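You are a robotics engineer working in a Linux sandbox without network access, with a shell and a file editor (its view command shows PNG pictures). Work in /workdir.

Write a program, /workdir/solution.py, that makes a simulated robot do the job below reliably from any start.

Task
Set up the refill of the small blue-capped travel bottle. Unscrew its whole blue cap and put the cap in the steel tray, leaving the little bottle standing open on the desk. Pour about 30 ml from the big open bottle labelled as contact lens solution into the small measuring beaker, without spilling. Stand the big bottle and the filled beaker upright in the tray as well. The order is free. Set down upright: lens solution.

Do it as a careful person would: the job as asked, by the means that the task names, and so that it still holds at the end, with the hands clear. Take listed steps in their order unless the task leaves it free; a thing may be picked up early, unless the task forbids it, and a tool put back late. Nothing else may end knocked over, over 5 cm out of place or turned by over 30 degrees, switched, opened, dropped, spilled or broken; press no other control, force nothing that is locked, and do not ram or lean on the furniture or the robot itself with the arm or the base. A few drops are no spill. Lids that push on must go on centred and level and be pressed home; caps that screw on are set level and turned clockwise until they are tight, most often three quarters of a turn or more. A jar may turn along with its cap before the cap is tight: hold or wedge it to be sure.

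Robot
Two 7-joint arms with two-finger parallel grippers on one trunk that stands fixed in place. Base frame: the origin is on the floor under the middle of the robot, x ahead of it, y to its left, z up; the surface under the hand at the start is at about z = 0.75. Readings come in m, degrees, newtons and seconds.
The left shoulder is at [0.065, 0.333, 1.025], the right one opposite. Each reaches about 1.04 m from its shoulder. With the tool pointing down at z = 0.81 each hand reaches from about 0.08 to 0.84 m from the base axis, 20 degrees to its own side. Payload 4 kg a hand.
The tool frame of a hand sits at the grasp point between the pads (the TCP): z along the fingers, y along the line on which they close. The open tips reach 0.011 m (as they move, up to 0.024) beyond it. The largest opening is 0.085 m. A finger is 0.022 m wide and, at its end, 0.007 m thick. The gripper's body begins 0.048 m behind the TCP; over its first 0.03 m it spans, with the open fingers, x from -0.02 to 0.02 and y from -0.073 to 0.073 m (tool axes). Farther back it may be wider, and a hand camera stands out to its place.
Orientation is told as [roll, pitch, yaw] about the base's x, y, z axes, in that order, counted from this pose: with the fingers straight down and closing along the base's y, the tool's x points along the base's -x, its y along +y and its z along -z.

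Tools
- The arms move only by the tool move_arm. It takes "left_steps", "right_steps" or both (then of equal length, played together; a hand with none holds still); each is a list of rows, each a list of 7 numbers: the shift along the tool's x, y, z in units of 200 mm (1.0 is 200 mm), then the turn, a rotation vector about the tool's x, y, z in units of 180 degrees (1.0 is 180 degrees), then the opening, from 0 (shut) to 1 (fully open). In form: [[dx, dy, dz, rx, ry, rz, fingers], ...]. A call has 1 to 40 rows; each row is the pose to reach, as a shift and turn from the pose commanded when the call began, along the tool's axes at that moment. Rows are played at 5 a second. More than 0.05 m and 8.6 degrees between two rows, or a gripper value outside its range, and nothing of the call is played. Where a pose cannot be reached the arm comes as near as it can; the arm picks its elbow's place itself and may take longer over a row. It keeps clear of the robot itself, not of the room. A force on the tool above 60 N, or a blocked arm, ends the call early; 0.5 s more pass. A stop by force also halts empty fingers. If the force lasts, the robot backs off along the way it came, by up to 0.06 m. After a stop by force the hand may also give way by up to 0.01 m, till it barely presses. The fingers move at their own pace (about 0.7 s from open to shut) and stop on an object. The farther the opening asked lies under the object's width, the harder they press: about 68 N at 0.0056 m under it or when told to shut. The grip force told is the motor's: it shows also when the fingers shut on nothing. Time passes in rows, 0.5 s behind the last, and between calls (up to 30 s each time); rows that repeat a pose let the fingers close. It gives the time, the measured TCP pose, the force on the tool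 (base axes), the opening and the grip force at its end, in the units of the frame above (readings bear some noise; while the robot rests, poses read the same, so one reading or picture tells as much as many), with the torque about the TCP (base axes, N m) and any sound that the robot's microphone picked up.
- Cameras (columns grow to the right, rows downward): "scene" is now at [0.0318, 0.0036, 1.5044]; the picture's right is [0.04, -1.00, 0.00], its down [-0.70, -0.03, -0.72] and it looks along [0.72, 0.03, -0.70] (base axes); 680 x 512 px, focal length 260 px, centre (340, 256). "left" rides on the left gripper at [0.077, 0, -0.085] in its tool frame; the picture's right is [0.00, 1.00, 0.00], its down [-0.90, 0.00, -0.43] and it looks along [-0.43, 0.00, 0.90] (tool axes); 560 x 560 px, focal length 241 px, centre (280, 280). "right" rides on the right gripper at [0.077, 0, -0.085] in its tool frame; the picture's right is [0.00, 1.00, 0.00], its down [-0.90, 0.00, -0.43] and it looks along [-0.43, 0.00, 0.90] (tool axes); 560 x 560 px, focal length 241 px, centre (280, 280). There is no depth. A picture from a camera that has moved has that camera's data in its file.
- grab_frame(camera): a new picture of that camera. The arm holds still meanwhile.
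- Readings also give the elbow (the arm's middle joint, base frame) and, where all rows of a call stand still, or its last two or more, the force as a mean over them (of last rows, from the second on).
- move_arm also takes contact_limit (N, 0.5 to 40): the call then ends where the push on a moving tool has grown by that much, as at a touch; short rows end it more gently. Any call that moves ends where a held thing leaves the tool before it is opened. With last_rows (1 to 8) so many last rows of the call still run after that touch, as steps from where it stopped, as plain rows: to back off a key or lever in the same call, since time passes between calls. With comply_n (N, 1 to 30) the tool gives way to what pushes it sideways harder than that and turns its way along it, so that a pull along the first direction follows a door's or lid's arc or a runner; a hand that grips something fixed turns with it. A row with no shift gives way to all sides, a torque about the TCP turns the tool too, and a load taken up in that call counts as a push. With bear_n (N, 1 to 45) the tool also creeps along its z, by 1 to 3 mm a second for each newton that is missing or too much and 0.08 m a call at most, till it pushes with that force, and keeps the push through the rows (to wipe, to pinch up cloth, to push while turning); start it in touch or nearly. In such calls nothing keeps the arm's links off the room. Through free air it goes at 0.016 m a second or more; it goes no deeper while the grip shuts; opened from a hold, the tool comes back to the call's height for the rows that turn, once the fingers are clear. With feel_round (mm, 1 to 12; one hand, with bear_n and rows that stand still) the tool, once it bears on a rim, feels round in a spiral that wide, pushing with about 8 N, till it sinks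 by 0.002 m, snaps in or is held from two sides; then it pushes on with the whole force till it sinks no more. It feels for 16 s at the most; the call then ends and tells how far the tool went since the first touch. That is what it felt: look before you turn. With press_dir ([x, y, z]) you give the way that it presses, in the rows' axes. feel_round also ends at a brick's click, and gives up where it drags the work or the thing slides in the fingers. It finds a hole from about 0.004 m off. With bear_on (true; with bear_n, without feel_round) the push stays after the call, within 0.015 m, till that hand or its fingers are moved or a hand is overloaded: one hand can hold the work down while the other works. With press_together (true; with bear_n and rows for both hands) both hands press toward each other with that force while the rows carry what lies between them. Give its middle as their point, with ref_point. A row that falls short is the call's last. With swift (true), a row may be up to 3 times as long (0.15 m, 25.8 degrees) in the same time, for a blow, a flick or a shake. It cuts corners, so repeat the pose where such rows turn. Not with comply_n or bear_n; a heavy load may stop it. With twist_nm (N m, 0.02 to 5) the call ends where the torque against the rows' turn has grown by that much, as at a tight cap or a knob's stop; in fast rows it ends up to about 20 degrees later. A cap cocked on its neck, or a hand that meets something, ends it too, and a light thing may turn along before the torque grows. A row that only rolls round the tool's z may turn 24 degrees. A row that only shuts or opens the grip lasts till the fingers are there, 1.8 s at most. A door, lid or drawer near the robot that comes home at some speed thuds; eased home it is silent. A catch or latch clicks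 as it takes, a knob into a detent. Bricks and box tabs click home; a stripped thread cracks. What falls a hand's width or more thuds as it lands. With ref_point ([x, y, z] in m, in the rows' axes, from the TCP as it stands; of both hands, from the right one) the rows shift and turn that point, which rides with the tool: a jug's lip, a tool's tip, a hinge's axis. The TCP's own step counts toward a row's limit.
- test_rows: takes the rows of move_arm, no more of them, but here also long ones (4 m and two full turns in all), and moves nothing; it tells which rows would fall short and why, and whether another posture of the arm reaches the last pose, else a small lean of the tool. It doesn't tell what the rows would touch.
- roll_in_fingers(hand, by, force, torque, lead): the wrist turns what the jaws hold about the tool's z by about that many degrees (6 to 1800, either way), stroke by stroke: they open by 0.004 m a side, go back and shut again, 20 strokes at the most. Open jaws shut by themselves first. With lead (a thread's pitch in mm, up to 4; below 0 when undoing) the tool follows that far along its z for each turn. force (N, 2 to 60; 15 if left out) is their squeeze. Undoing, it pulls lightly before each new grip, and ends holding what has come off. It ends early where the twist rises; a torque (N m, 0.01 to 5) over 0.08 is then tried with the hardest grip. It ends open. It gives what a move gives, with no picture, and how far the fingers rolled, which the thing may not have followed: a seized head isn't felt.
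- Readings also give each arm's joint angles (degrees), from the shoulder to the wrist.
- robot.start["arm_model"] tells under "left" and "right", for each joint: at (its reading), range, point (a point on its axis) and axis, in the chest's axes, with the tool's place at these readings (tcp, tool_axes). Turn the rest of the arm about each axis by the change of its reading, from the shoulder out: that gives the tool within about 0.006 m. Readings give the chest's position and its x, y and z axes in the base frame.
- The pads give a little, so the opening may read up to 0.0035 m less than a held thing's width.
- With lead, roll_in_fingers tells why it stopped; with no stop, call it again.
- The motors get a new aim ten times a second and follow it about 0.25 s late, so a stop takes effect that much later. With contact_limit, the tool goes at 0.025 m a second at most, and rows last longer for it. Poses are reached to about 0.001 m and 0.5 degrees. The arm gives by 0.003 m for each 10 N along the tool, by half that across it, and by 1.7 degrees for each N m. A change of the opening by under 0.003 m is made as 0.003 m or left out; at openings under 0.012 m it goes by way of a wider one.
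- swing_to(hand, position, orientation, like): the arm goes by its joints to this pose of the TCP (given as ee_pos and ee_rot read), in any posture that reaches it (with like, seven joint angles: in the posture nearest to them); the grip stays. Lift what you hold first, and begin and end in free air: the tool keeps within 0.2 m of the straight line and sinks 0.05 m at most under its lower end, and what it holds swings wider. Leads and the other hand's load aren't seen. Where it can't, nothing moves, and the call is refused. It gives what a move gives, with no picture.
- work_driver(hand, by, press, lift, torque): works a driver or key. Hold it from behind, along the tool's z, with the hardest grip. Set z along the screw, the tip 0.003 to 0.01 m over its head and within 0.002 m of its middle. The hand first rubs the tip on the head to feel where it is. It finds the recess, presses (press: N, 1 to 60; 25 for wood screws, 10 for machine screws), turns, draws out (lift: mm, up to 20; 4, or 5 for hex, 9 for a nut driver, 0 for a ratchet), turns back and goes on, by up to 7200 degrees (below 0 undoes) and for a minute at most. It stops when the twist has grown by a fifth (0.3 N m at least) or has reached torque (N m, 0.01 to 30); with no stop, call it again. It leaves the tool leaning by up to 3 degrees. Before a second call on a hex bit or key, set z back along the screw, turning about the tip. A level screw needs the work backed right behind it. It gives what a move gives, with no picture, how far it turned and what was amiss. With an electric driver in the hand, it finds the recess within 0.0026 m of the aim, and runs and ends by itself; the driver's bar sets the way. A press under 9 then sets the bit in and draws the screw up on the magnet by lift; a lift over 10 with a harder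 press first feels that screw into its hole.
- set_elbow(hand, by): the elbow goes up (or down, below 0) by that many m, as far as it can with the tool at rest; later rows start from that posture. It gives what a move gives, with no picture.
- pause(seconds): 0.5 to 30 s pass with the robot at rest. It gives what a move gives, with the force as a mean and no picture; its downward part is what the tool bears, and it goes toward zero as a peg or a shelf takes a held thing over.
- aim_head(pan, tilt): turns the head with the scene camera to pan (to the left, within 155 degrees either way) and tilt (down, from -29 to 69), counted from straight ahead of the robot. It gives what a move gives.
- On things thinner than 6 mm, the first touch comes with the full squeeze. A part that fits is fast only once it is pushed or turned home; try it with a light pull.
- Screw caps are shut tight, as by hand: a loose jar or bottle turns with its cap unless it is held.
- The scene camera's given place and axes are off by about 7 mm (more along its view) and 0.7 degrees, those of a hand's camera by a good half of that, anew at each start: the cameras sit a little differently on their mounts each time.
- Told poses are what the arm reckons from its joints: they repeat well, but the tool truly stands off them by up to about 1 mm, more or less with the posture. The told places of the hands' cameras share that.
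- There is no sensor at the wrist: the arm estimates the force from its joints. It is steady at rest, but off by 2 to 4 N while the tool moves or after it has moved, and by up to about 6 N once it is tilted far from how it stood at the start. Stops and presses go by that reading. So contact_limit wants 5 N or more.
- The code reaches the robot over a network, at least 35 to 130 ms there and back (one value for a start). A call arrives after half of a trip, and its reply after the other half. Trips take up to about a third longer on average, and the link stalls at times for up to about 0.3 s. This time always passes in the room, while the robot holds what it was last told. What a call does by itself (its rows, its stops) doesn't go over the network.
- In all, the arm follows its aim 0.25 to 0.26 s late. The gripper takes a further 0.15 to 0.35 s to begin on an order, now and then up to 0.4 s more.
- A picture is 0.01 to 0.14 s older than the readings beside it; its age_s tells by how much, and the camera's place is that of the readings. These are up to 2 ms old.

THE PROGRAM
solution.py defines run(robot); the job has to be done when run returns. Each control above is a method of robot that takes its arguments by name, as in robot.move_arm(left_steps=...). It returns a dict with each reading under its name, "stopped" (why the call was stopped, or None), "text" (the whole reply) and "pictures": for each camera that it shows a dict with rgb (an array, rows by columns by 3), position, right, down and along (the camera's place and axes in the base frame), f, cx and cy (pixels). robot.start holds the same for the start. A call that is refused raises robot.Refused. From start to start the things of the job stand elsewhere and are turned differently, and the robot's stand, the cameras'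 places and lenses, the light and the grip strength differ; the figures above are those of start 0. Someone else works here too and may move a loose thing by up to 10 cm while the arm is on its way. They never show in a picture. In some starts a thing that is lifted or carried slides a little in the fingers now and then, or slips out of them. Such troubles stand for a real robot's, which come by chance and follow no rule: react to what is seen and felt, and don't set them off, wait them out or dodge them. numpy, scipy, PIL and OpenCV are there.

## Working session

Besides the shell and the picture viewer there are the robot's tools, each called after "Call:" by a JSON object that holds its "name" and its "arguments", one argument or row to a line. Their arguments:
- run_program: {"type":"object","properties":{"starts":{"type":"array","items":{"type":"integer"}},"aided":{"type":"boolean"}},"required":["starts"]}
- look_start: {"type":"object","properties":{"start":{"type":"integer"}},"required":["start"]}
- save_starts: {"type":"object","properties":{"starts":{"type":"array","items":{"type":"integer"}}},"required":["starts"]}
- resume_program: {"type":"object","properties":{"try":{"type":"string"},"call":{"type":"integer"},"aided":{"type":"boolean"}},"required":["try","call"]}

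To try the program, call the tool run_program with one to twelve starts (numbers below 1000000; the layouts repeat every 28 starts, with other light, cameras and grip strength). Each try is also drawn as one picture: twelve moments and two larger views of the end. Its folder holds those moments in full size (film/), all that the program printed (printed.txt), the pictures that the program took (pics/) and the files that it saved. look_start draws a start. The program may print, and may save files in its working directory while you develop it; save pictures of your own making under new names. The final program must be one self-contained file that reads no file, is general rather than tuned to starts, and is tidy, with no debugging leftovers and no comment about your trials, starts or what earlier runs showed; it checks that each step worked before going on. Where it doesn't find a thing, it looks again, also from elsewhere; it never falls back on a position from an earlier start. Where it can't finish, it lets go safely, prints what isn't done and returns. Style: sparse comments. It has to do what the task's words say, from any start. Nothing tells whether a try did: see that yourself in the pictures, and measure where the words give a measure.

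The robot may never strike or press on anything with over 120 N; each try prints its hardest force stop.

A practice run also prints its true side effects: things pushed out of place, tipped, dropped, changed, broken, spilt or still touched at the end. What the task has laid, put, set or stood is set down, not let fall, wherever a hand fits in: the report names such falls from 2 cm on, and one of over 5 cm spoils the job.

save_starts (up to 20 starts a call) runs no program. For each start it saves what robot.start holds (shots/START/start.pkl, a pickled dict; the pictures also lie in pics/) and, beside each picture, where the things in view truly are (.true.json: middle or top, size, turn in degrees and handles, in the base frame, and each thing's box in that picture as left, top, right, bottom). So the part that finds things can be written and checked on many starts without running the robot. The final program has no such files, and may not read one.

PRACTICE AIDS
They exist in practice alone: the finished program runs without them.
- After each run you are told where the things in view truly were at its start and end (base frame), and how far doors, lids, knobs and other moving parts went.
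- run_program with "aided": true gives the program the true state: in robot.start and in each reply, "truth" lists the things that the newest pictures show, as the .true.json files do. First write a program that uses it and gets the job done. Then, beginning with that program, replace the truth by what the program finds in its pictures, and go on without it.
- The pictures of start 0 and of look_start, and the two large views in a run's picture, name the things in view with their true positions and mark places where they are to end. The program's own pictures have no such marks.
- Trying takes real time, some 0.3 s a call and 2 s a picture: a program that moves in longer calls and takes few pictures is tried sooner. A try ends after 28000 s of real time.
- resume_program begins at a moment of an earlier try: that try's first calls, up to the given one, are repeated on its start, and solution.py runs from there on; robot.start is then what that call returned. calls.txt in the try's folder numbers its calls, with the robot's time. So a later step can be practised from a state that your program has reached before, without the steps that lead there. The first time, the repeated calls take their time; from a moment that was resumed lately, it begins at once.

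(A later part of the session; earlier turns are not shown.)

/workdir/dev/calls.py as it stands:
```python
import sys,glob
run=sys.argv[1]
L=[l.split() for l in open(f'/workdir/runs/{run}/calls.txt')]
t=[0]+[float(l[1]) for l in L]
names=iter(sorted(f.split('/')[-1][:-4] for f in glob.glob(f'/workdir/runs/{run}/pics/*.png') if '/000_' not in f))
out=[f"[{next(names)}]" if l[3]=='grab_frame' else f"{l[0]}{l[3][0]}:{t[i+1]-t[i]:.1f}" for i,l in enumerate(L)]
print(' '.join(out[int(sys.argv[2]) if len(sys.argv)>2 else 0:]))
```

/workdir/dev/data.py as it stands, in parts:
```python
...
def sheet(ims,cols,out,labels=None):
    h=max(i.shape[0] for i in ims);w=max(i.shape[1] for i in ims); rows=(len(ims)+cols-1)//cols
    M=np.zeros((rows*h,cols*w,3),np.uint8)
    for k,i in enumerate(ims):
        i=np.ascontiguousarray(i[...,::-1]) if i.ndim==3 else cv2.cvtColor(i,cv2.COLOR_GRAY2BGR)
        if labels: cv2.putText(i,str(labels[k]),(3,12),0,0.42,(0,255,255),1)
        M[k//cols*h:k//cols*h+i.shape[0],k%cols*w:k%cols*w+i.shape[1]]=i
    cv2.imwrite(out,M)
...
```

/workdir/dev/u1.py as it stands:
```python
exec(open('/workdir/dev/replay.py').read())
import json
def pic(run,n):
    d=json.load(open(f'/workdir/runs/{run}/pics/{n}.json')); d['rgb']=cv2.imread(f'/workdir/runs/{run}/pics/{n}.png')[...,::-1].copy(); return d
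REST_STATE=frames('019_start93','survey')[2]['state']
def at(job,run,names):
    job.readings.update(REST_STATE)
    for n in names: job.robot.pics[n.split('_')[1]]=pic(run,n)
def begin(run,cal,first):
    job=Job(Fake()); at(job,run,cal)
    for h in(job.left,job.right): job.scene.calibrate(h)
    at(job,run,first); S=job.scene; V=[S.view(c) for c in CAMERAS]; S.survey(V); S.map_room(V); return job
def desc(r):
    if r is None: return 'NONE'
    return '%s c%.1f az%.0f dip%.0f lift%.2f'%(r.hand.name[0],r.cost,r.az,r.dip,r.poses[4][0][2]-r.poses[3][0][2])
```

Call:
{"name": "run_program", "arguments": {
  "starts": [136,137,138,139,140,141,142,143,144,145,146,147]
}}

```text
start 136: the program ran to its end; ended at 406 s after 224 calls; force stops 0; side effects: none; picture: runs/038_start136/film.png
truly, at the start (base frame, m): blue-capped travel bottle middle [0.829, 0.161, 0.79], turned -80.0 degrees; steel tray top [0.47, 0.065, 0.753], turned -92.0 degrees; lens solution bottle middle [0.769, -0.011, 0.856], turned -12.0 degrees; measuring beaker middle [0.806, 0.298, 0.781], turned -122.0 degrees; steel tray middle [0.47, 0.065, 0.759], turned -90.0 degrees; funnel middle [0.65, 0.529, 0.781], turned -50.0 degrees
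truly, at the end (base frame, m): blue-capped travel bottle middle [0.826, 0.161, 0.79], turned -89.0 degrees; steel tray top [0.47, 0.065, 0.753], turned -92.0 degrees; lens solution bottle middle [0.499, 0.005, 0.86], turned -92.0 degrees; measuring beaker middle [0.453, 0.139, 0.785], turned -116.0 degrees
truly, parts that move: blue flip lid turns from 0 (shut) to 150 (open) degrees: -0 at the start, -0 to -0 on the way, -0 at the end; pump head slides from 0 (shut) to 13 (open) mm: -0 at the start, -0 to -0 on the way, -0 at the end; pink flip lid turns from 0 (shut) to 150 (open) degrees: -0 at the start, -0 to -0 on the way, -0 at the end
The beaker holds about 29 ml.

start 137: the program ran to its end; ended at 440 s after 232 calls; force stops 0; side effects: none; picture: runs/038_start137/film.png
truly, at the start (base frame, m): blue-capped travel bottle middle [0.835, 0.045, 0.79], turned -80.0 degrees; steel tray top [0.476, -0.05, 0.753], turned -92.0 degrees; lens solution bottle middle [0.606, -0.339, 0.856], turned 79.0 degrees; measuring beaker middle [0.708, 0.111, 0.781], turned 96.0 degrees; steel tray middle [0.476, -0.05, 0.759], turned -90.0 degrees
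truly, at the end (base frame, m): blue-capped travel bottle middle [0.835, 0.045, 0.79], turned -79.0 degrees; steel tray top [0.475, -0.05, 0.753], turned -92.0 degrees; lens solution bottle middle [0.499, -0.115, 0.86], turned 91.0 degrees; measuring beaker middle [0.454, 0.023, 0.785], turned 96.0 degrees; blue flip lid middle [0.441, -0.144, 0.776], turned to -0.0 degrees (shut 0.0, open 150.0); bottle cap middle [0.441, -0.144, 0.764], turned -111.0 degrees
truly, parts that move: blue flip lid turns from 0 (shut) to 150 (open) degrees: -0 at the start, -0 to -0 on the way, -0 at the end; pump head slides from 0 (shut) to 13 (open) mm: -0 at the start, -0 to -0 on the way, -0 at the end
The beaker holds about 34 ml.

start 138: the program ran to its end; ended at 410 s after 225 calls; force stops 0; side effects: none; picture: runs/038_start138/film.png
truly, at the start (base frame, m): blue-capped travel bottle middle [0.879, 0.219, 0.79], turned -80.0 degrees; steel tray top [0.52, 0.124, 0.753], turned -92.0 degrees; lens solution bottle middle [0.906, -0.053, 0.856], turned 146.0 degrees; measuring beaker middle [0.776, 0.226, 0.781], turned -73.0 degrees; steel tray middle [0.52, 0.124, 0.759], turned -90.0 degrees
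truly, at the end (base frame, m): blue-capped travel bottle middle [0.879, 0.218, 0.79], turned -81.0 degrees; steel tray top [0.52, 0.124, 0.753], turned -92.0 degrees; lens solution bottle middle [0.545, 0.06, 0.86], turned 90.0 degrees; measuring beaker middle [0.499, 0.2, 0.785], turned -73.0 degrees
truly, parts that move: blue flip lid turns from 0 (shut) to 150 (open) degrees: -0 at the start, -0 to -0 on the way, -0 at the end; pump head slides from 0 (shut) to 13 (open) mm: -0 at the start, -0 to -0 on the way, -0 at the end
The beaker holds about 30 ml.

start 139: the program ran to its end; ended at 490 s after 264 calls; force stops 0; side effects: none; picture: runs/038_start139/film.png
truly, at the start (base frame, m): blue-capped travel bottle middle [0.829, 0.145, 0.79], turned -80.0 degrees; steel tray top [0.47, 0.049, 0.753], turned -92.0 degrees; lens solution bottle middle [0.821, -0.062, 0.856], turned -103.0 degrees; measuring beaker middle [0.803, 0.25, 0.781], turned -90.0 degrees; steel tray middle [0.47, 0.049, 0.759], turned -90.0 degrees; screw pump middle [0.768, -0.175, 0.767], turned 173.0 degrees
truly, at the end (base frame, m): blue-capped travel bottle middle [0.826, 0.145, 0.79], turned -99.0 degrees; steel tray top [0.47, 0.049, 0.753], turned -92.0 degrees; lens solution bottle middle [0.491, -0.016, 0.86], turned -84.0 degrees; measuring beaker middle [0.446, 0.125, 0.785], turned -83.0 degrees
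truly, parts that move: blue flip lid turns from 0 (shut) to 150 (open) degrees: -0 at the start, -0 to -0 on the way, -0 at the end; pump head slides from 0 (shut) to 13 (open) mm: -0 at the start, -0 to -0 on the way, -0 at the end; sliding window slides from 0 (shut) to 520 (open) mm: 0 at the start, 0 to 0 on the way, 0 at the end; pink flip lid turns from 0 (shut) to 150 (open) degrees: -0 at the start, -0 to -0 on the way, -0 at the end
Trouble: the bottle has slid in the fingers
The beaker holds about 32 ml.

start 140: the program ran to its end; ended at 425 s after 227 calls; force stops 0; side effects: none; picture: runs/038_start140/film.png
truly, at the start (base frame, m): blue-capped travel bottle middle [0.829, 0.208, 0.79], turned -80.0 degrees; steel tray top [0.47, 0.112, 0.753], turned -92.0 degrees; lens solution bottle middle [0.571, -0.085, 0.856], turned 100.0 degrees; measuring beaker middle [0.77, 0.393, 0.781], turned 45.0 degrees; steel tray middle [0.47, 0.112, 0.759], turned -90.0 degrees; funnel middle [0.65, 0.529, 0.781], turned -50.0 degrees; lens case lid middle [0.5, 0.77, 0.777], turned -90.0 degrees
truly, at the end (base frame, m): blue-capped travel bottle middle [0.828, 0.209, 0.79], turned -81.0 degrees; steel tray top [0.47, 0.112, 0.753], turned -92.0 degrees; lens solution bottle middle [0.499, 0.049, 0.86], turned 90.0 degrees; measuring beaker middle [0.452, 0.186, 0.785], turned 76.0 degrees
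truly, parts that move: blue flip lid turns from 0 (shut) to 150 (open) degrees: -0 at the start, -0 to 0.2 on the way, -0 at the end; pump head slides from 0 (shut) to 13 (open) mm: -0 at the start, -0 to -0 on the way, -0 at the end; pink flip lid turns from 0 (shut) to 150 (open) degrees: -0 at the start, -0 to -0 on the way, -0 at the end
The beaker holds about 32 ml.

start 141: the program ran to its end; ended at 494 s after 267 calls; force stops 0; side effects: none; picture: runs/038_start141/film.png
truly, at the start (base frame, m): blue-capped travel bottle middle [0.879, 0.154, 0.79], turned -80.0 degrees; steel tray top [0.52, 0.058, 0.753], turned -92.0 degrees; lens solution bottle middle [0.741, -0.214, 0.856], turned -1.0 degrees; measuring beaker middle [0.861, 0.011, 0.781], turned 39.0 degrees; steel tray middle [0.52, 0.058, 0.759], turned -90.0 degrees; pump head middle [0.665, -0.226, 0.764], slid to -0.0 (shut 0.0, open 0.013); screw pump middle [0.677, -0.359, 0.767], turned 4.0 degrees
truly, at the end (base frame, m): blue-capped travel bottle middle [0.879, 0.154, 0.79], turned -81.0 degrees; steel tray top [0.52, 0.058, 0.753], turned -92.0 degrees; lens solution bottle middle [0.543, -0.001, 0.86], turned 90.0 degrees; measuring beaker middle [0.497, 0.135, 0.785], turned -19.0 degrees; screw pump middle [0.677, -0.359, 0.767], turned 4.0 degrees
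truly, parts that move: pump head slides from 0 (shut) to 13 (open) mm: -0 at the start, -0 to -0 on the way, -0 at the end; blue flip lid turns from 0 (shut) to 150 (open) degrees: -0 at the start, -0 to 0.4 on the way, -0 at the end; pink flip lid turns from 0 (shut) to 150 (open) degrees: -0 at the start, -0 to -0 on the way, -0 at the end
Trouble: the beaker is not where it was
The beaker holds about 32 ml.

start 142: the program ran to its end; ended at 452 s after 233 calls; force stops 0; side effects: none; picture: runs/038_start142/film.png
truly, at the start (base frame, m): blue-capped travel bottle middle [0.839, 0.045, 0.79], turned -80.0 degrees; steel tray top [0.48, -0.05, 0.753], turned -92.0 degrees; lens solution bottle middle [0.667, -0.009, 0.856], turned -86.0 degrees; measuring beaker middle [0.767, 0.003, 0.781], turned 61.0 degrees; steel tray middle [0.48, -0.05, 0.759], turned -90.0 degrees; screw pump middle [0.73, -0.227, 0.767], turned 172.0 degrees
truly, at the end (base frame, m): blue-capped travel bottle middle [0.833, 0.046, 0.79], turned -95.0 degrees; steel tray top [0.48, -0.05, 0.753], turned -92.0 degrees; lens solution bottle middle [0.504, -0.122, 0.86], turned -90.0 degrees; measuring beaker middle [0.461, 0.027, 0.785], turned 61.0 degrees
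truly, parts that move: blue flip lid turns from 0 (shut) to 150 (open) degrees: -0 at the start, -0 to 0.1 on the way, -0 at the end; pump head slides from 0 (shut) to 13 (open) mm: -0 at the start, -0 to -0 on the way, -0 at the end; pink flip lid turns from 0 (shut) to 150 (open) degrees: -0 at the start, -0 to -0 on the way, -0 at the end
The beaker holds about 29 ml.

start 143: the program ran to its end; ended at 415 s after 223 calls; force stops 0; side effects: none; picture: runs/038_start143/film.png
truly, at the start (base frame, m): blue-capped travel bottle middle [0.879, 0.148, 0.79], turned -80.0 degrees; steel tray top [0.52, 0.052, 0.753], turned -92.0 degrees; lens solution bottle middle [0.632, -0.23, 0.856], turned 43.0 degrees; measuring beaker middle [0.812, 0.03, 0.781], turned 61.0 degrees; steel tray middle [0.52, 0.052, 0.759], turned -90.0 degrees; funnel middle [0.7, 0.529, 0.781], turned -50.0 degrees
truly, at the end (base frame, m): blue-capped travel bottle middle [0.877, 0.149, 0.79], turned -81.0 degrees; steel tray top [0.52, 0.052, 0.753], turned -92.0 degrees; lens solution bottle middle [0.543, -0.012, 0.86], turned 90.0 degrees; measuring beaker middle [0.501, 0.128, 0.785], turned 31.0 degrees
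truly, parts that move: blue flip lid turns from 0 (shut) to 150 (open) degrees: -0 at the start, -0 to 0.8 on the way, -0 at the end; pump head slides from 0 (shut) to 13 (open) mm: -0 at the start, -0 to -0 on the way, -0 at the end; pink flip lid turns from 0 (shut) to 150 (open) degrees: -0 at the start, -0 to -0 on the way, -0 at the end
The beaker holds about 30 ml.

start 144: the program ran to its end; ended at 705 s after 358 calls; force stops 0; side effects: none; picture: runs/038_start144/film.png
truly, at the start (base frame, m): blue-capped travel bottle middle [0.929, 0.175, 0.79], turned -80.0 degrees; steel tray top [0.57, 0.079, 0.753], turned -92.0 degrees; lens solution bottle middle [0.671, 0.259, 0.856], turned 172.0 degrees; measuring beaker middle [0.843, 0.194, 0.781], turned 97.0 degrees; steel tray middle [0.57, 0.079, 0.759], turned -90.0 degrees
truly, at the end (base frame, m): blue-capped travel bottle middle [0.927, 0.176, 0.79], turned 109.0 degrees; steel tray top [0.57, 0.079, 0.753], turned -92.0 degrees; lens solution bottle middle [0.594, 0.024, 0.86], turned 93.0 degrees; measuring beaker middle [0.55, 0.152, 0.785], turned 18.0 degrees
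truly, parts that move: blue flip lid turns from 0 (shut) to 150 (open) degrees: -0 at the start, -0 to -0 on the way, -0 at the end; pump head slides from 0 (shut) to 13 (open) mm: -0 at the start, -0 to -0 on the way, -0 at the end; pink flip lid turns from 0 (shut) to 150 (open) degrees: -0 at the start, -0 to -0 on the way, -0 at the end
Trouble: the left hand did not get there (stopped in row 7 (left hand): the held thing left the tool; the commanded pose is now the measured one)
Trouble: the beaker is not where it was
Trouble: the left hand did not get there (stopped in row 1 (left hand): the held thing left the tool; the commanded pose is now the measured one)
The beaker holds about 32 ml.

start 145: the program ran to its end; ended at 648 s after 331 calls; force stops 0; side effects: none; picture: runs/038_start145/film.png
truly, at the start (base frame, m): blue-capped travel bottle middle [0.829, -0.005, 0.79], turned -80.0 degrees; steel tray top [0.47, -0.1, 0.753], turned -92.0 degrees; lens solution bottle middle [0.79, -0.204, 0.856], turned -151.0 degrees; measuring beaker middle [0.774, -0.069, 0.781], turned 128.0 degrees; steel tray middle [0.47, -0.1, 0.759], turned -90.0 degrees; screw pump middle [0.709, -0.167, 0.767], turned -9.0 degrees
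truly, at the end (base frame, m): blue-capped travel bottle middle [0.83, -0.005, 0.79], turned -69.0 degrees; steel tray top [0.47, -0.1, 0.753], turned -92.0 degrees; lens solution bottle middle [0.493, -0.167, 0.86], turned -104.0 degrees; measuring beaker middle [0.452, -0.03, 0.785], turned 98.0 degrees
truly, parts that move: blue flip lid turns from 0 (shut) to 150 (open) degrees: -0 at the start, -0 to -0 on the way, -0 at the end; pump head slides from 0 (shut) to 13 (open) mm: -0 at the start, -0 to -0 on the way, -0 at the end
Trouble: the travel has slid in the fingers
Trouble: the left hand did not get there (stopped in row 7 (left hand): the held thing left the tool; the commanded pose is now the measured one)
The beaker holds about 28 ml.

start 146: the program ran to its end; ended at 578 s after 292 calls; force stops 0; side effects: none; picture: runs/038_start146/film.png
truly, at the start (base frame, m): blue-capped travel bottle middle [0.829, 0.116, 0.79], turned -80.0 degrees; steel tray top [0.47, 0.02, 0.753], turned -92.0 degrees; lens solution bottle middle [0.791, -0.06, 0.856], turned -59.0 degrees; measuring beaker middle [0.647, 0.324, 0.781], turned 89.0 degrees; funnel middle [0.65, 0.529, 0.781], turned -50.0 degrees; steel tray middle [0.47, 0.02, 0.759], turned -90.0 degrees
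truly, at the end (base frame, m): blue-capped travel bottle middle [0.829, 0.116, 0.79], turned 51.0 degrees; steel tray top [0.47, 0.02, 0.753], turned -92.0 degrees; lens solution bottle middle [0.497, -0.038, 0.86], turned -90.0 degrees; measuring beaker middle [0.451, 0.095, 0.785], turned 89.0 degrees
truly, parts that move: blue flip lid turns from 0 (shut) to 150 (open) degrees: -0 at the start, -0 to -0 on the way, -0 at the end; pump head slides from 0 (shut) to 13 (open) mm: -0 at the start, -0 to -0 on the way, -0 at the end; pink flip lid turns from 0 (shut) to 150 (open) degrees: -0 at the start, -0 to -0 on the way, -0 at the end
The beaker holds about 31 ml.

start 147: the program ran to its end; ended at 416 s after 224 calls; force stops 0; side effects: none; picture: runs/038_start147/film.png
truly, at the start (base frame, m): blue-capped travel bottle middle [0.829, 0.128, 0.79], turned -80.0 degrees; steel tray top [0.47, 0.033, 0.753], turned -92.0 degrees; lens solution bottle middle [0.692, -0.118, 0.856], turned -71.0 degrees; measuring beaker middle [0.632, 0.179, 0.781], turned -32.0 degrees; steel tray middle [0.47, 0.033, 0.759], turned -90.0 degrees
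truly, at the end (base frame, m): blue-capped travel bottle middle [0.827, 0.128, 0.79], turned -81.0 degrees; steel tray top [0.47, 0.033, 0.753], turned -92.0 degrees; lens solution bottle middle [0.493, -0.023, 0.86], turned -91.0 degrees; measuring beaker middle [0.447, 0.112, 0.785], turned -31.0 degrees
truly, parts that move: blue flip lid turns from 0 (shut) to 150 (open) degrees: -0 at the start, -0 to -0 on the way, -0 at the end; pump head slides from 0 (shut) to 13 (open) mm: -0 at the start, -0 to -0 on the way, -0 at the end
The beaker holds about 32 ml.
```

```bash
cd /workdir; ls runs/038_start136 runs/038_start136/film; cat dev/pics.py; python3 -c "
import cv2
print(cv2.imread('runs/038_start136/film.png').shape)"
```

```text
runs/038_start136:
calls.txt
film
film.png
pics
printed.txt
solution.py

runs/038_start136/film:
00_0s.png
01_35s.png
02_61s.png
03_86s.png
04_111s.png
05_141s.png
06_186s.png
07_222s.png
08_252s.png
09_294s.png
10_347s.png
11_406s.png
import sys,glob,cv2,numpy as np
sys.path.insert(0,'/workdir/dev'); from data import sheet
run,cols=sys.argv[1],int(sys.argv[2]); fs=[glob.glob(f'/workdir/runs/{run}/pics/{int(n):03d}_*.png')[0] for n in sys.argv[3:]]
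ims=[cv2.imread(f)[...,::-1] for f in fs]
sheet([i[:,60:620] if i.shape[1]>600 else i for i in ims],cols,'/workdir/v/a.png',[f.split('/')[-1] for f in fs])
(1000, 1280, 3)
```

View /workdir/runs/038_start144/film.png

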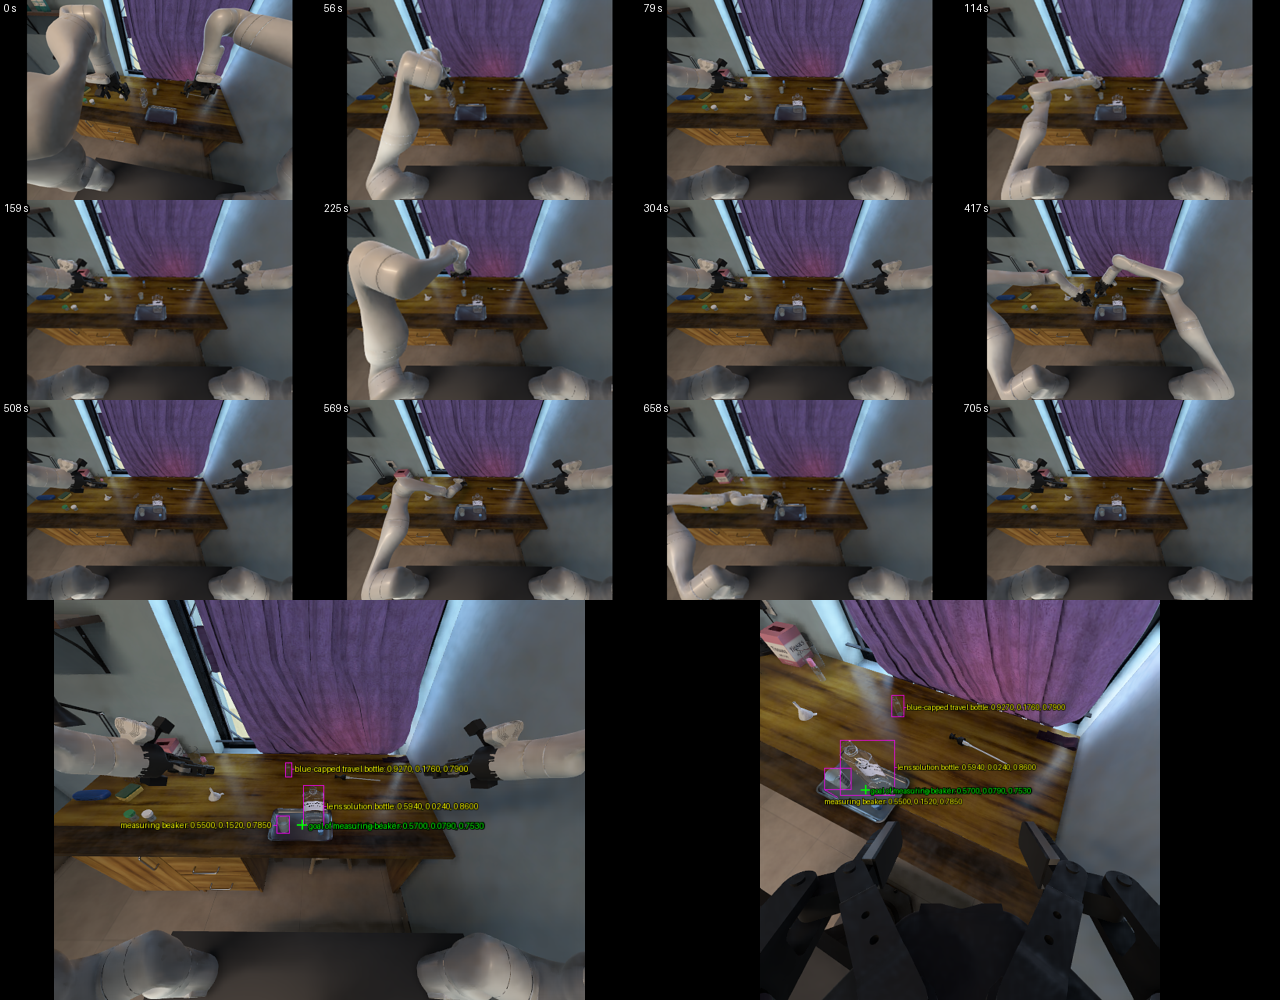

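```bash
cd /workdir; cat > dev/ends.py <<'EOF'
import sys,glob,json,re,cv2,numpy as np
tiles=[]
for d in sorted(glob.glob(f'/workdir/runs/{sys.argv[1]}_*')):
    fs=sorted(glob.glob(d+'/pics/*_scene.png'),key=lambda f:int(f.split('/')[-1].split('_')[0])); f=fs[-1]
    im=cv2.imread(f); 
    t=cv2.resize(im[170:370,240:440],(400,400),interpolation=cv2.INTER_CUBIC)
    t=np.uint8(255*(t/255.)**0.75)
    cv2.putText(t,d.split('start')[-1],(4,22),0,0.8,(0,255,255),2); tiles.append(t)
while len(tiles)%4: tiles.append(tiles[0]*0)
cv2.imwrite('/workdir/v/a.png',np.vstack([np.hstack(tiles[i:i+4]) for i in range(0,len(tiles),4)]))
EOF
python3 dev/ends.py 038; for s in 144 145 146; do echo $s; python3 dev/calls.py 038_start$s; done
```

```text
144
1s:4.8 2s:6.9 3s:6.6 4a:1.2 [007_left] [008_right] [009_left] [010_right] [011_scene] 10m:24.4 11s:2.1 12s:2.1 13m:0.7 [017_left] 15m:1.3 [020_left] 17m:3.0 18m:1.8 19m:1.1 20m:1.0 [026_scene] 22m:2.4 23m:2.1 24m:2.2 [031_scene] 26m:2.5 27m:1.8 28m:1.5 29m:1.6 [037_left] 31m:1.1 32s:2.5 33s:2.1 34m:1.5 [043_left] [044_right] [045_scene] 38m:9.0 39s:3.0 40s:2.9 41s:2.8 42m:1.7 [053_left] 44m:1.4 [056_left] 46m:3.1 47m:2.0 [059_left] 49m:1.6 [062_left] [063_scene] 52m:2.6 53m:2.0 [066_left] 55m:2.3 56m:2.4 57m:1.6 58m:1.3 59m:1.3 60m:2.2 61s:3.0 62s:2.9 63s:2.9 [079_left] [080_right] [081_scene] 67s:5.9 68m:1.5 [085_left] 70m:1.6 71s:3.7 72s:3.5 73m:1.6 [091_left] 75m:1.6 76s:3.7 77s:3.5 78s:2.7 79s:2.4 80m:1.6 81m:0.9 [100_right] 83m:1.7 84s:2.6 85s:2.5 [105_scene] 87m:18.0 88s:2.4 89s:2.3 90m:1.6 [111_left] 92m:1.3 [113_left] [114_right] [115_scene] 96m:1.5 97m:1.3 98m:1.6 99s:2.5 100s:2.4 [121_left] [122_right] [123_scene] 104s:6.7 105m:1.6 [126_left] 107m:1.8 108s:6.2 109m:1.7 [131_left] 111m:1.7 112s:3.7 113s:3.5 114s:2.6 115s:2.2 116m:1.6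 [139_right] 118m:1.6 119m:0.9 120s:2.5 121s:2.3 [144_scene] 123m:17.5 124s:4.5 125m:1.9 [149_left] 127m:1.3 [151_left] 129m:3.1 130m:2.1 [154_left] 132m:1.5 [157_left] [158_scene] 135m:2.1 [160_left] 137m:2.0 [162_left] 139m:1.9 [164_left] [165_scene] 142m:2.3 143m:2.1 144m:1.3 145m:1.4 [170_left] 147m:2.2 148s:2.7 149s:2.4 150m:1.3 [176_left] [177_right] [178_scene] 154m:5.9 155s:2.9 156s:2.7 157m:2.1 [183_left] 159m:1.1 [185_left] 161m:3.3 162m:1.5 [189_left] 164m:1.6 [191_left] 166m:2.1 [193_left] 168m:2.2 169m:0.9 [196_left] 171m:2.1 [198_left] 173m:2.2 [200_left] 175m:2.8 [202_left] 177m:1.8 178s:3.0 179s:3.1 180s:3.0 181m:1.2 [209_left] [210_right] 184m:4.9 185m:1.5 186m:2.2 187m:1.3 188m:2.3 189m:1.4 190m:2.1 191m:1.2 192m:2.1 193m:1.4 194m:2.1 195m:1.4 196m:2.2 197m:1.6 198m:2.1 199m:1.4 200m:2.1 201m:1.6 202m:2.1 203m:1.4 204m:2.1 205m:1.4 206m:2.1 207m:1.2 208m:0.7 209m:1.4 210m:2.1 211m:1.7 212m:2.1 213m:1.2 214m:0.7 215m:1.3 216m:2.2 217m:1.3 218m:2.2 219m:1.1 220m:4.0 [251_scene] 222m:11.2 223m:1.6 224m:1.6 225m:1.5 226m:1.4 [257_right] 228m:2.4 229s:3.2 230s:3.0 231s:3.0 232m:1.5 233m:2.8 234m:1.9 235m:2.0 236m:1.9 237m:0.8 238m:1.4 239m:1.3 240m:2.0 241s:2.4 242s:2.1 243m:1.8 [276_left] [277_right] [278_scene] 247s:4.6 248s:1.9 249m:1.7 [282_left] 251m:1.6 252s:5.2 253m:1.7 [286_left] 255m:1.6 256s:3.3 257s:3.1 258s:2.9 259s:2.7 260m:1.8 [294_right] 262m:1.7 263s:2.9 264s:2.6 [298_scene] 266m:28.5 267s:3.3 268s:3.0 269s:3.0 270m:2.6 [305_left] 272m:2.0 [307_left] 274m:3.3 275m:1.6 276m:1.3 [311_scene] 278m:3.1 279m:3.1 280m:3.0 281m:2.9 [316_scene] 283m:2.4 284m:2.8 285m:1.6 286m:2.1 [321_left] 288m:3.2 289s:3.0 290s:2.7 291m:2.3 [326_left] [327_right] [328_scene] 295m:6.1 296s:2.8 297s:2.7 298m:1.5 [333_left] 300m:1.2 [335_left] 302m:3.3 303m:2.4 [338_left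] 305m:1.4 [340_left] 307m:2.1 [342_left] 309m:2.1 [344_left] 311m:3.4 [346_left] 313m:1.9 [349_left] 315m:1.5 [351_left] [352_left] 318m:4.4 [354_left] 320m:1.2 321m:5.3 [357_left] 323m:6.0 [359_left] 325m:6.0 [361_left] 327m:6.4 [363_left] 329m:6.4 [366_left] 331m:6.5 [368_left] 333m:5.5 [370_left] 335m:5.3 [372_left] 337m:1.8 [374_left] 339m:1.8 [376_left] 341m:2.1 [378_left] 343m:3.4 [380_left] 345m:2.2 [382_left] 347m:2.2 [384_left] 349m:2.0 350m:2.0 351m:1.6 352m:3.1 353s:2.5 354s:2.2 355s:2.3 [393_left] [394_right] [395_scene]
145
1s:3.3 2s:2.5 3s:2.7 4s:2.4 5a:1.2 [008_left] [009_right] [010_left] [011_right] [012_scene] 11m:21.2 12s:2.4 13s:2.4 14m:2.3 [019_left] 16m:1.9 [021_left] 18m:4.0 19m:1.8 [025_left] 21m:1.6 [027_left] 23m:2.4 [030_left] 25m:0.9 [032_left] 27m:2.6 [034_left] 29m:2.4 30m:2.2 31m:1.6 32m:1.4 33m:1.3 34m:2.4 35s:2.7 36s:2.4 [046_left] [047_right] [048_scene] 40s:4.6 41s:2.2 42m:1.7 [053_left] 44m:1.5 45s:3.5 46s:3.3 47m:1.7 [060_left] 49m:1.6 50s:3.6 51s:3.5 52s:3.3 53s:3.1 54s:3.0 55m:1.5 [071_right] 57m:1.7 58s:3.3 59s:2.9 60s:3.1 [077_scene] 62m:31.2 63s:3.4 64s:3.3 65m:0.9 [083_left] 67m:1.1 [086_left] 69m:3.1 70m:1.8 71m:1.1 72m:1.0 [091_scene] 74m:2.9 75m:1.7 76m:2.1 77m:2.0 [096_scene] 79m:2.1 80m:2.0 81m:1.6 82m:1.4 [101_left] 84m:1.4 85s:2.9 86s:2.6 87s:2.6 88s:2.8 89m:1.5 [109_left] [110_right] [111_scene] 93m:12.1 94s:3.1 95s:3.1 96s:3.1 97m:1.8 [118_left] 99m:1.3 [121_left] 101m:3.2 102m:2.3 [124_left] 104m:2.0 [126_left] [127_scene] 107m:2.4 [129_left] 109m:2.3 [131_left] 111m:2.4 [133_left] [134_scene] 114m:3.6 115m:2.1 116m:1.6 117m:1.4 [139_left] 119m:2.3 120s:3.4 121s:2.9 122s:3.0 123m:1.4 [146_left] [147_right] [148_scene] 127m:7.2 128s:2.6 129s:2.5 130m:2.2 [154_left] 132m:1.2 [156_left] 134m:3.1 135m:1.8 [159_left] 137m:1.6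 [161_left] 139m:2.2 [163_left] 141m:2.3 [165_left] 143m:2.1 [167_left] 145m:2.2 [170_left] 147m:0.9 [172_left] 149m:1.8 150s:3.4 151s:3.5 152s:3.4 153m:1.2 [179_left] [180_right] 156m:4.8 157m:1.6 158m:2.2 159m:1.3 160m:2.2 161m:1.6 162m:2.1 163m:1.4 164m:2.1 165m:1.6 166m:2.2 167m:1.4 168m:2.1 169m:1.6 170m:2.2 171m:1.3 172m:2.2 173m:1.4 174m:2.1 175m:1.4 176m:2.2 177m:1.6 178m:2.1 179m:1.2 180m:0.7 181m:1.4 182m:2.2 183m:1.6 184m:2.1 185m:1.2 186m:0.8 187m:1.5 188m:2.2 189m:1.6 190m:2.1 191m:1.2 192m:4.0 [221_scene] 194m:12.9 195m:1.5 196m:2.0 197m:1.4 198m:1.4 [227_right] 200m:2.3 201s:3.6 202s:3.2 203s:3.3 204m:1.7 205m:2.0 206m:2.1 207m:2.1 208s:1.2 209m:1.9 210m:1.5 211m:1.2 212m:1.3 213m:1.6 214m:1.3 215m:1.4 216m:1.9 217s:2.7 218s:2.4 219s:1.0 [250_left] [251_right] [252_scene] 223s:4.7 224s:2.3 225m:1.6 [256_left] 227m:1.6 228s:3.6 229s:3.1 230m:1.7 [261_left] 232m:1.6 233s:3.6 234s:3.5 235s:3.5 236s:3.1 237s:2.9 238m:1.6 [270_right] 240m:1.6 241s:3.4 242s:2.9 243s:3.1 [276_scene] 245m:21.5 246s:4.5 247m:2.2 [281_left] 249m:1.2 [283_left] 251m:3.5 252m:1.7 253m:1.5 [287_scene] 255m:1.4 [289_scene] 257m:2.3 258m:2.8 259m:1.6 260m:1.4 [294_left] 262m:3.0 263m:1.0 264s:1.0 265s:4.3 266m:2.3 [300_left] [301_right] [302_scene] 270m:5.8 271s:2.5 272s:2.4 273m:1.6 274m:1.0 [308_left] 276m:1.4 [310_left] 278m:3.5 279m:2.0 [313_left] 281m:1.4 [315_left] 283m:2.1 [317_left] 285m:2.2 [319_left] 287m:3.3 [322_left] 289m:2.0 [324_left] 291m:1.5 [326_left] [327_left] 294m:4.3 [329_left] 296m:5.6 [331_left] 298m:6.0 [333_left] 300m:5.9 [335_left] 302m:1.3 303m:5.8 [339_left] 305m:6.4 [341_left] 307m:6.3 [343_left] 309m:1.3 [345_left] 311m:1.6 [347_left] 313m:1.9 [349_left] 315m:3.3 316m:1.0 [352_left] 318m:2.2 [354_left] 320m:2.2 [356_left] 322m:2.2 323m:2.2 324m:1.5 325m:3.2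 326s:1.2 327s:2.7 328s:2.5 [365_left] [366_right] [367_scene]
146
1s:4.8 2s:6.6 3s:6.4 4a:1.3 [007_left] [008_right] 7s:1.0 [010_left] [011_right] [012_scene] 11m:18.3 12s:3.1 13s:2.8 14m:2.4 [019_left] 16m:1.4 [021_left] 18m:3.1 19m:1.6 [025_left] 21m:1.5 [027_left] 23m:2.2 [030_left] 25m:2.1 [032_left] 27m:2.3 [034_left] 29m:2.1 [037_left] 31m:1.3 [039_left] 33m:1.8 34s:3.1 35s:3.2 36s:3.2 37m:1.5 [047_left] [048_right] 40m:4.9 41m:1.5 42m:2.2 43m:1.4 44m:2.1 45m:2.0 46m:2.2 47m:1.3 48m:2.2 49m:1.6 50m:2.1 51m:1.4 52m:2.2 53m:1.4 54m:2.1 55m:1.4 56m:2.5 57m:1.5 58m:2.2 59m:1.4 60m:2.1 61m:1.6 62m:2.2 63m:1.2 64m:0.7 65m:1.2 66m:2.2 67m:1.5 68m:2.2 69m:1.9 70m:1.5 71m:2.2 72m:2.1 73m:1.4 74m:2.2 75m:1.2 76m:3.9 [096_scene] 78m:11.3 79m:1.6 80m:1.9 81m:1.5 82m:1.4 [103_right] 84m:2.2 85m:1.0 86s:3.5 87s:3.3 88s:3.3 89m:1.7 90m:1.2 91m:2.0 92m:1.9 93m:2.0 94m:2.0 95m:1.7 96m:1.2 97m:1.1 98m:1.6 99m:2.1 [123_left] [124_right] [125_scene] 103m:3.7 104m:1.7 105s:3.0 106s:2.9 107m:1.6 [132_left] [133_right] [134_scene] 111s:5.4 112s:2.7 113m:2.3 114m:1.8 [140_left] 116m:1.6 117m:1.0 118s:6.1 119m:1.5 [145_left] 121m:1.6 122s:3.7 123s:3.5 124s:2.7 125s:3.1 126m:2.3 [154_right] 128m:1.6 129s:2.5 130s:2.3 [158_scene] 132m:31.4 133s:2.5 134s:2.4 135m:1.0 [164_left] 137m:1.2 [166_left] [167_right] [168_scene] 141m:3.5 142m:1.8 143m:1.1 144m:1.3 [173_scene] 146m:2.4 147m:2.0 148m:2.0 [177_scene] 150m:2.2 151m:1.4 152m:1.6 153m:1.4 [182_left] [183_right] [184_scene] 157m:1.1 158s:2.5 159s:2.5 160m:1.4 [189_left] [190_right] [191_scene] 164m:23.7 165s:3.1 166s:3.1 167m:1.7 [197_left] 169m:1.3 [199_left] 171m:3.1 172m:1.0 173m:1.7 174m:1.4 [204_scene] 176m:3.4 177m:3.2 178m:3.2 179m:3.1 [209_scene] 181m:2.4 182m:2.6 183m:1.6 184m:1.4 [214_left] 186m:2.4 187s:3.2 188s:3.0 189m:1.4 [219_left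] [220_right] [221_scene] 193m:9.1 194s:3.1 195s:3.0 196m:1.7 [226_left] 198m:1.1 [228_left] 200m:3.1 201m:2.1 [232_left] 203m:1.6 [234_left] [235_scene] 206m:2.2 [237_left] 208m:2.2 [239_left] 210m:2.1 [241_left] [242_scene] 213m:2.3 214m:2.0 215m:1.5 216m:1.4 [247_left] 218m:2.0 219s:4.1 220s:3.9 221m:1.3 [252_left] [253_right] [254_scene] 225m:7.2 226s:3.5 227s:3.5 228s:3.5 229m:1.6 [260_left] 231m:1.3 [262_left] 233m:3.4 234m:2.3 [266_left] 236m:1.4 [268_left] 238m:2.7 [270_left] 240m:2.6 [272_left] 242m:3.4 [274_left] 244m:2.1 [276_left] 246m:1.5 [278_left] [279_left] 249m:1.0 250m:4.2 [282_left] 252m:5.6 [285_left] 254m:1.0 255m:5.8 [288_left] 257m:5.9 [290_left] 259m:6.4 [292_left] 261m:6.4 [294_left] 263m:5.7 [297_left] 265m:1.0 266m:5.5 [300_left] 268m:5.1 [302_left] 270m:1.1 [304_left] 272m:1.6 [306_left] 274m:2.0 [308_left] 276m:3.5 [310_left] 278m:2.0 279m:1.0 [313_left] 281m:1.9 [315_left] 283m:2.1 284m:2.1 285m:1.7 286m:3.2 287s:3.6 288s:3.5 289s:3.4 [324_left] [325_right] [326_scene]
```

View /workdir/v/a.png

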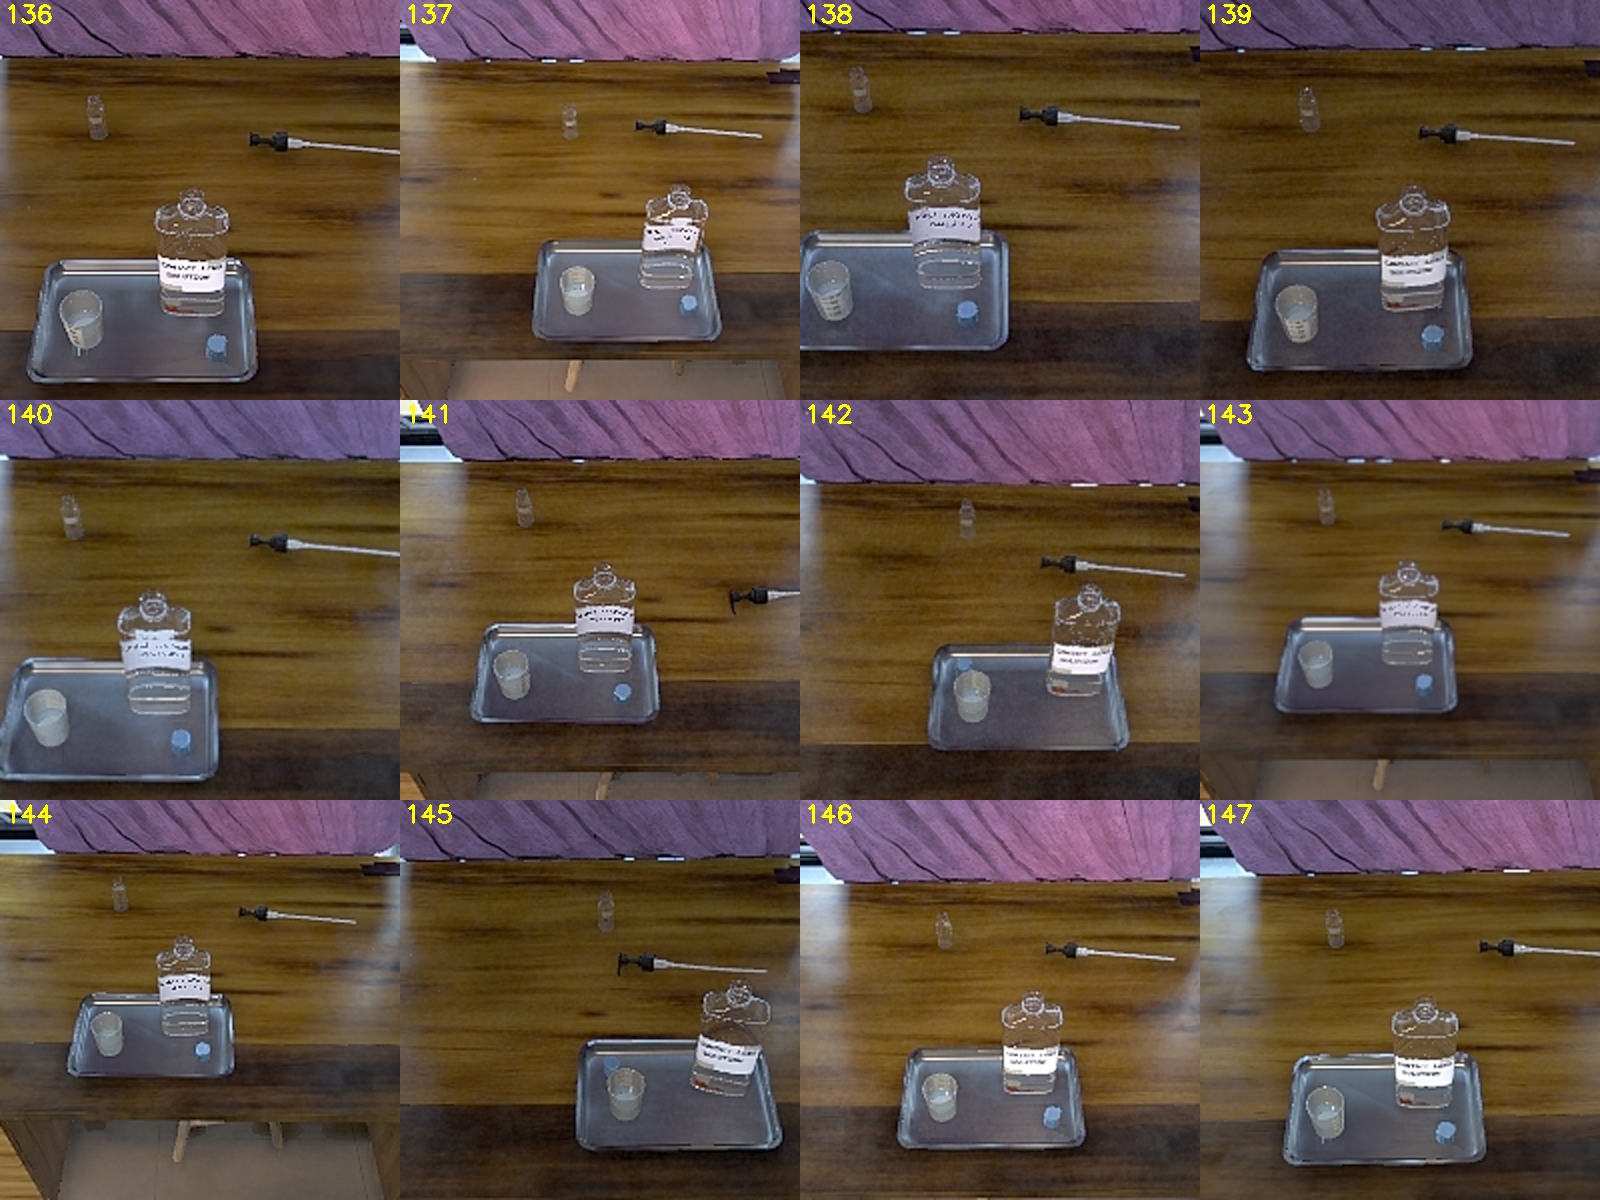

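```bash
cd /workdir; cat dev/g8.py; echo; cat dev/g7.py; echo; for s in 144:231,243 145:203,216 146:88,102; do r=${s%%:*}; sed -n "${s##*:}p" runs/038_start$r/calls.txt | cut -c1-220; echo; done
```

```text
from g7 import *
import glob,re
def readings(run):
    L=[l.split() for l in open(f'/workdir/runs/{run}/calls.txt')]
    t=[0]+[float(l[1]) for l in L]; dur=[t[i+1]-t[i] for i in range(len(L))]
    grabs=[i for i,l in enumerate(L) if l[3]=='grab_frame']
    names=sorted(f.split('/')[-1][:-4] for f in glob.glob(f'/workdir/runs/{run}/pics/*.png'))[3:]
    out=[]
    for i,n in zip(grabs,names):
        if n.endswith('left'):
            p=json.load(open(f'/workdir/runs/{run}/pics/{n}.json'))
            if abs(p['right'][2])>0.6: out.append((n,dur[i-1]))
    return out
FOOT={113:(.502,.134),114:(.46,.018),115:(.502,.129),116:(.55,.155),117:(.449,-.025),118:(.447,.099),119:(.443,.114),120:(.451,-.022),121:(.448,.112),122:(.548,-.018),123:(.499,-.103),131:(.547,.034)}
ims=[];lab=[]
for s,f in FOOT.items():
    run=f'026_start{s}'; R=[r for r in readings(run)]; row=[]; last=None
    for n,d in R:
        if d<3.9: continue
        im,ml,sc=unwrap(left_view(run,n),vec(*f,TRAY_FLOOR)); row.append('%.1fs:%.1f'%(d,ml)); last=im
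    print(s,row); ims.append(last); lab.append(f'{s} {ml:.1f}')
sheet(ims,6,'/workdir/v/a.png',lab)

from u1 import *
def left_view(run,n,shift=np.zeros(3)):
    p=pic(run,n); return View(p,np.array(p['position'])+np.column_stack([p['right'],p['down'],p['along']])@shift)
def unwrap(view,foot0):
    shift,_,score=settle(view,rim_match,(foot0,np.eye(3)),0.0,np.eye(3)*0.0015,[],[9,9,5]); foot=foot0+shift
    H=np.arange(0.046,-0.004,-0.0001); A=np.radians(bearing(foot-view.position)+np.linspace(-70,70,300)); rad=0.0202+0.071*H[:,None]
    im=view.sample(view.rgb,foot+np.dstack([rad*np.cos(A),rad*np.sin(A),H[:,None]+0*A])); med=np.median(im)
    im=np.uint8(np.clip((im-med)*2+140,0,255)).copy()
    for h in range(0,46,5): y=int((46-h)*10); cv2.line(im,(0,y),(12,y),(255,0,0),1); cv2.putText(im,str(h),(14,y+4),0,0.4,(255,0,0))
    heights = np.arange(-0.004, 0.046, 0.0004)
    angles = np.radians(bearing(foot - view.position) + np.linspace(-50, 50, 41))
    radii = 0.0202 + 0.071 * heights[:, None]
    wall = foot + np.dstack([radii * np.cos(angles), radii * np.sin(angles), heights[:, None] + 0 * angles])
    wall = np.log(view.sample(cv2.GaussianBlur(view.rgb, (0, 0), 0.6), wall) + 10)
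    steps = np.percentile(np.linalg.norm(ndimage.gaussian_filter(wall, (2, 2, 0), (1, 0, 0)), axis=2), 40, axis=1)
    level = heights[steps > 0.015].max(initial=0.0) - 0.0012
    pts=np.int32(np.column_stack([200+np.clip(steps*2000,0,99),(0.046-heights)*10000])); cv2.polylines(im,[pts],False,(0,200,0)); cv2.line(im,(230,0),(230,499),(0,0,255),1)
    return im,float(np.interp(level, list(MARKS.values()), list(MARKS))),score
if __name__=='__main__':
    ims=[];lab=[]
    for n in ('270','277','279','281'):
        im,ml,sc=unwrap(left_view('026_start115',n+'_left'),vec(0.502,0.129,TRAY_FLOOR)); ims.append(im); lab.append('%s %.1f %.2f'%(n,ml,sc))
    sheet(ims,4,'/workdir/v/a.png',lab); print(lab)

231 446.1 s swing_to
232 447.6 s move_arm
233 450.4 s move_arm
234 452.3 s move_arm
235 454.3 s move_arm
236 456.2 s move_arm
237 457.0 s move_arm
238 458.4 s move_arm
239 459.7 s move_arm
240 461.7 s move_arm
241 464.1 s swing_to
242 466.2 s swing_to
243 468.0 s move_arm

203 408.0 s swing_to
204 409.7 s move_arm
205 411.7 s move_arm
206 413.8 s move_arm
207 415.9 s move_arm
208 417.1 s swing_to
209 419.0 s move_arm
210 420.5 s move_arm
211 421.7 s move_arm
212 423.0 s move_arm
213 424.6 s move_arm
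214 425.9 s move_arm
215 427.3 s move_arm
216 429.2 s move_arm

88 180.8 s swing_to
89 182.5 s move_arm
90 183.7 s move_arm
91 185.7 s move_arm
92 187.6 s move_arm
93 189.6 s move_arm
94 191.6 s move_arm
95 193.3 s move_arm
96 194.5 s move_arm
97 195.6 s move_arm
98 197.2 s move_arm
99 199.3 s move_arm
100 199.4 s grab_frame
101 199.6 s grab_frame
102 199.7 s grab_frame
```

```bash
cd /workdir; python3 - <<'EOF'
import sys,glob,cv2
sys.path.insert(0,'dev'); from data import sheet
fs=[glob.glob(f'runs/038_start{r}/pics/{n:03d}_*.png')[0] for r,n in ((146,25),(146,47),(146,123),(144,189),(144,209),(144,282),(145,159),(145,179),(145,256))]
ims=[cv2.imread(f)[...,::-1] for f in fs]
sheet(ims,3,'v/a.png',[f[9:] for f in fs])
EOF
```

```text
(no output)
```

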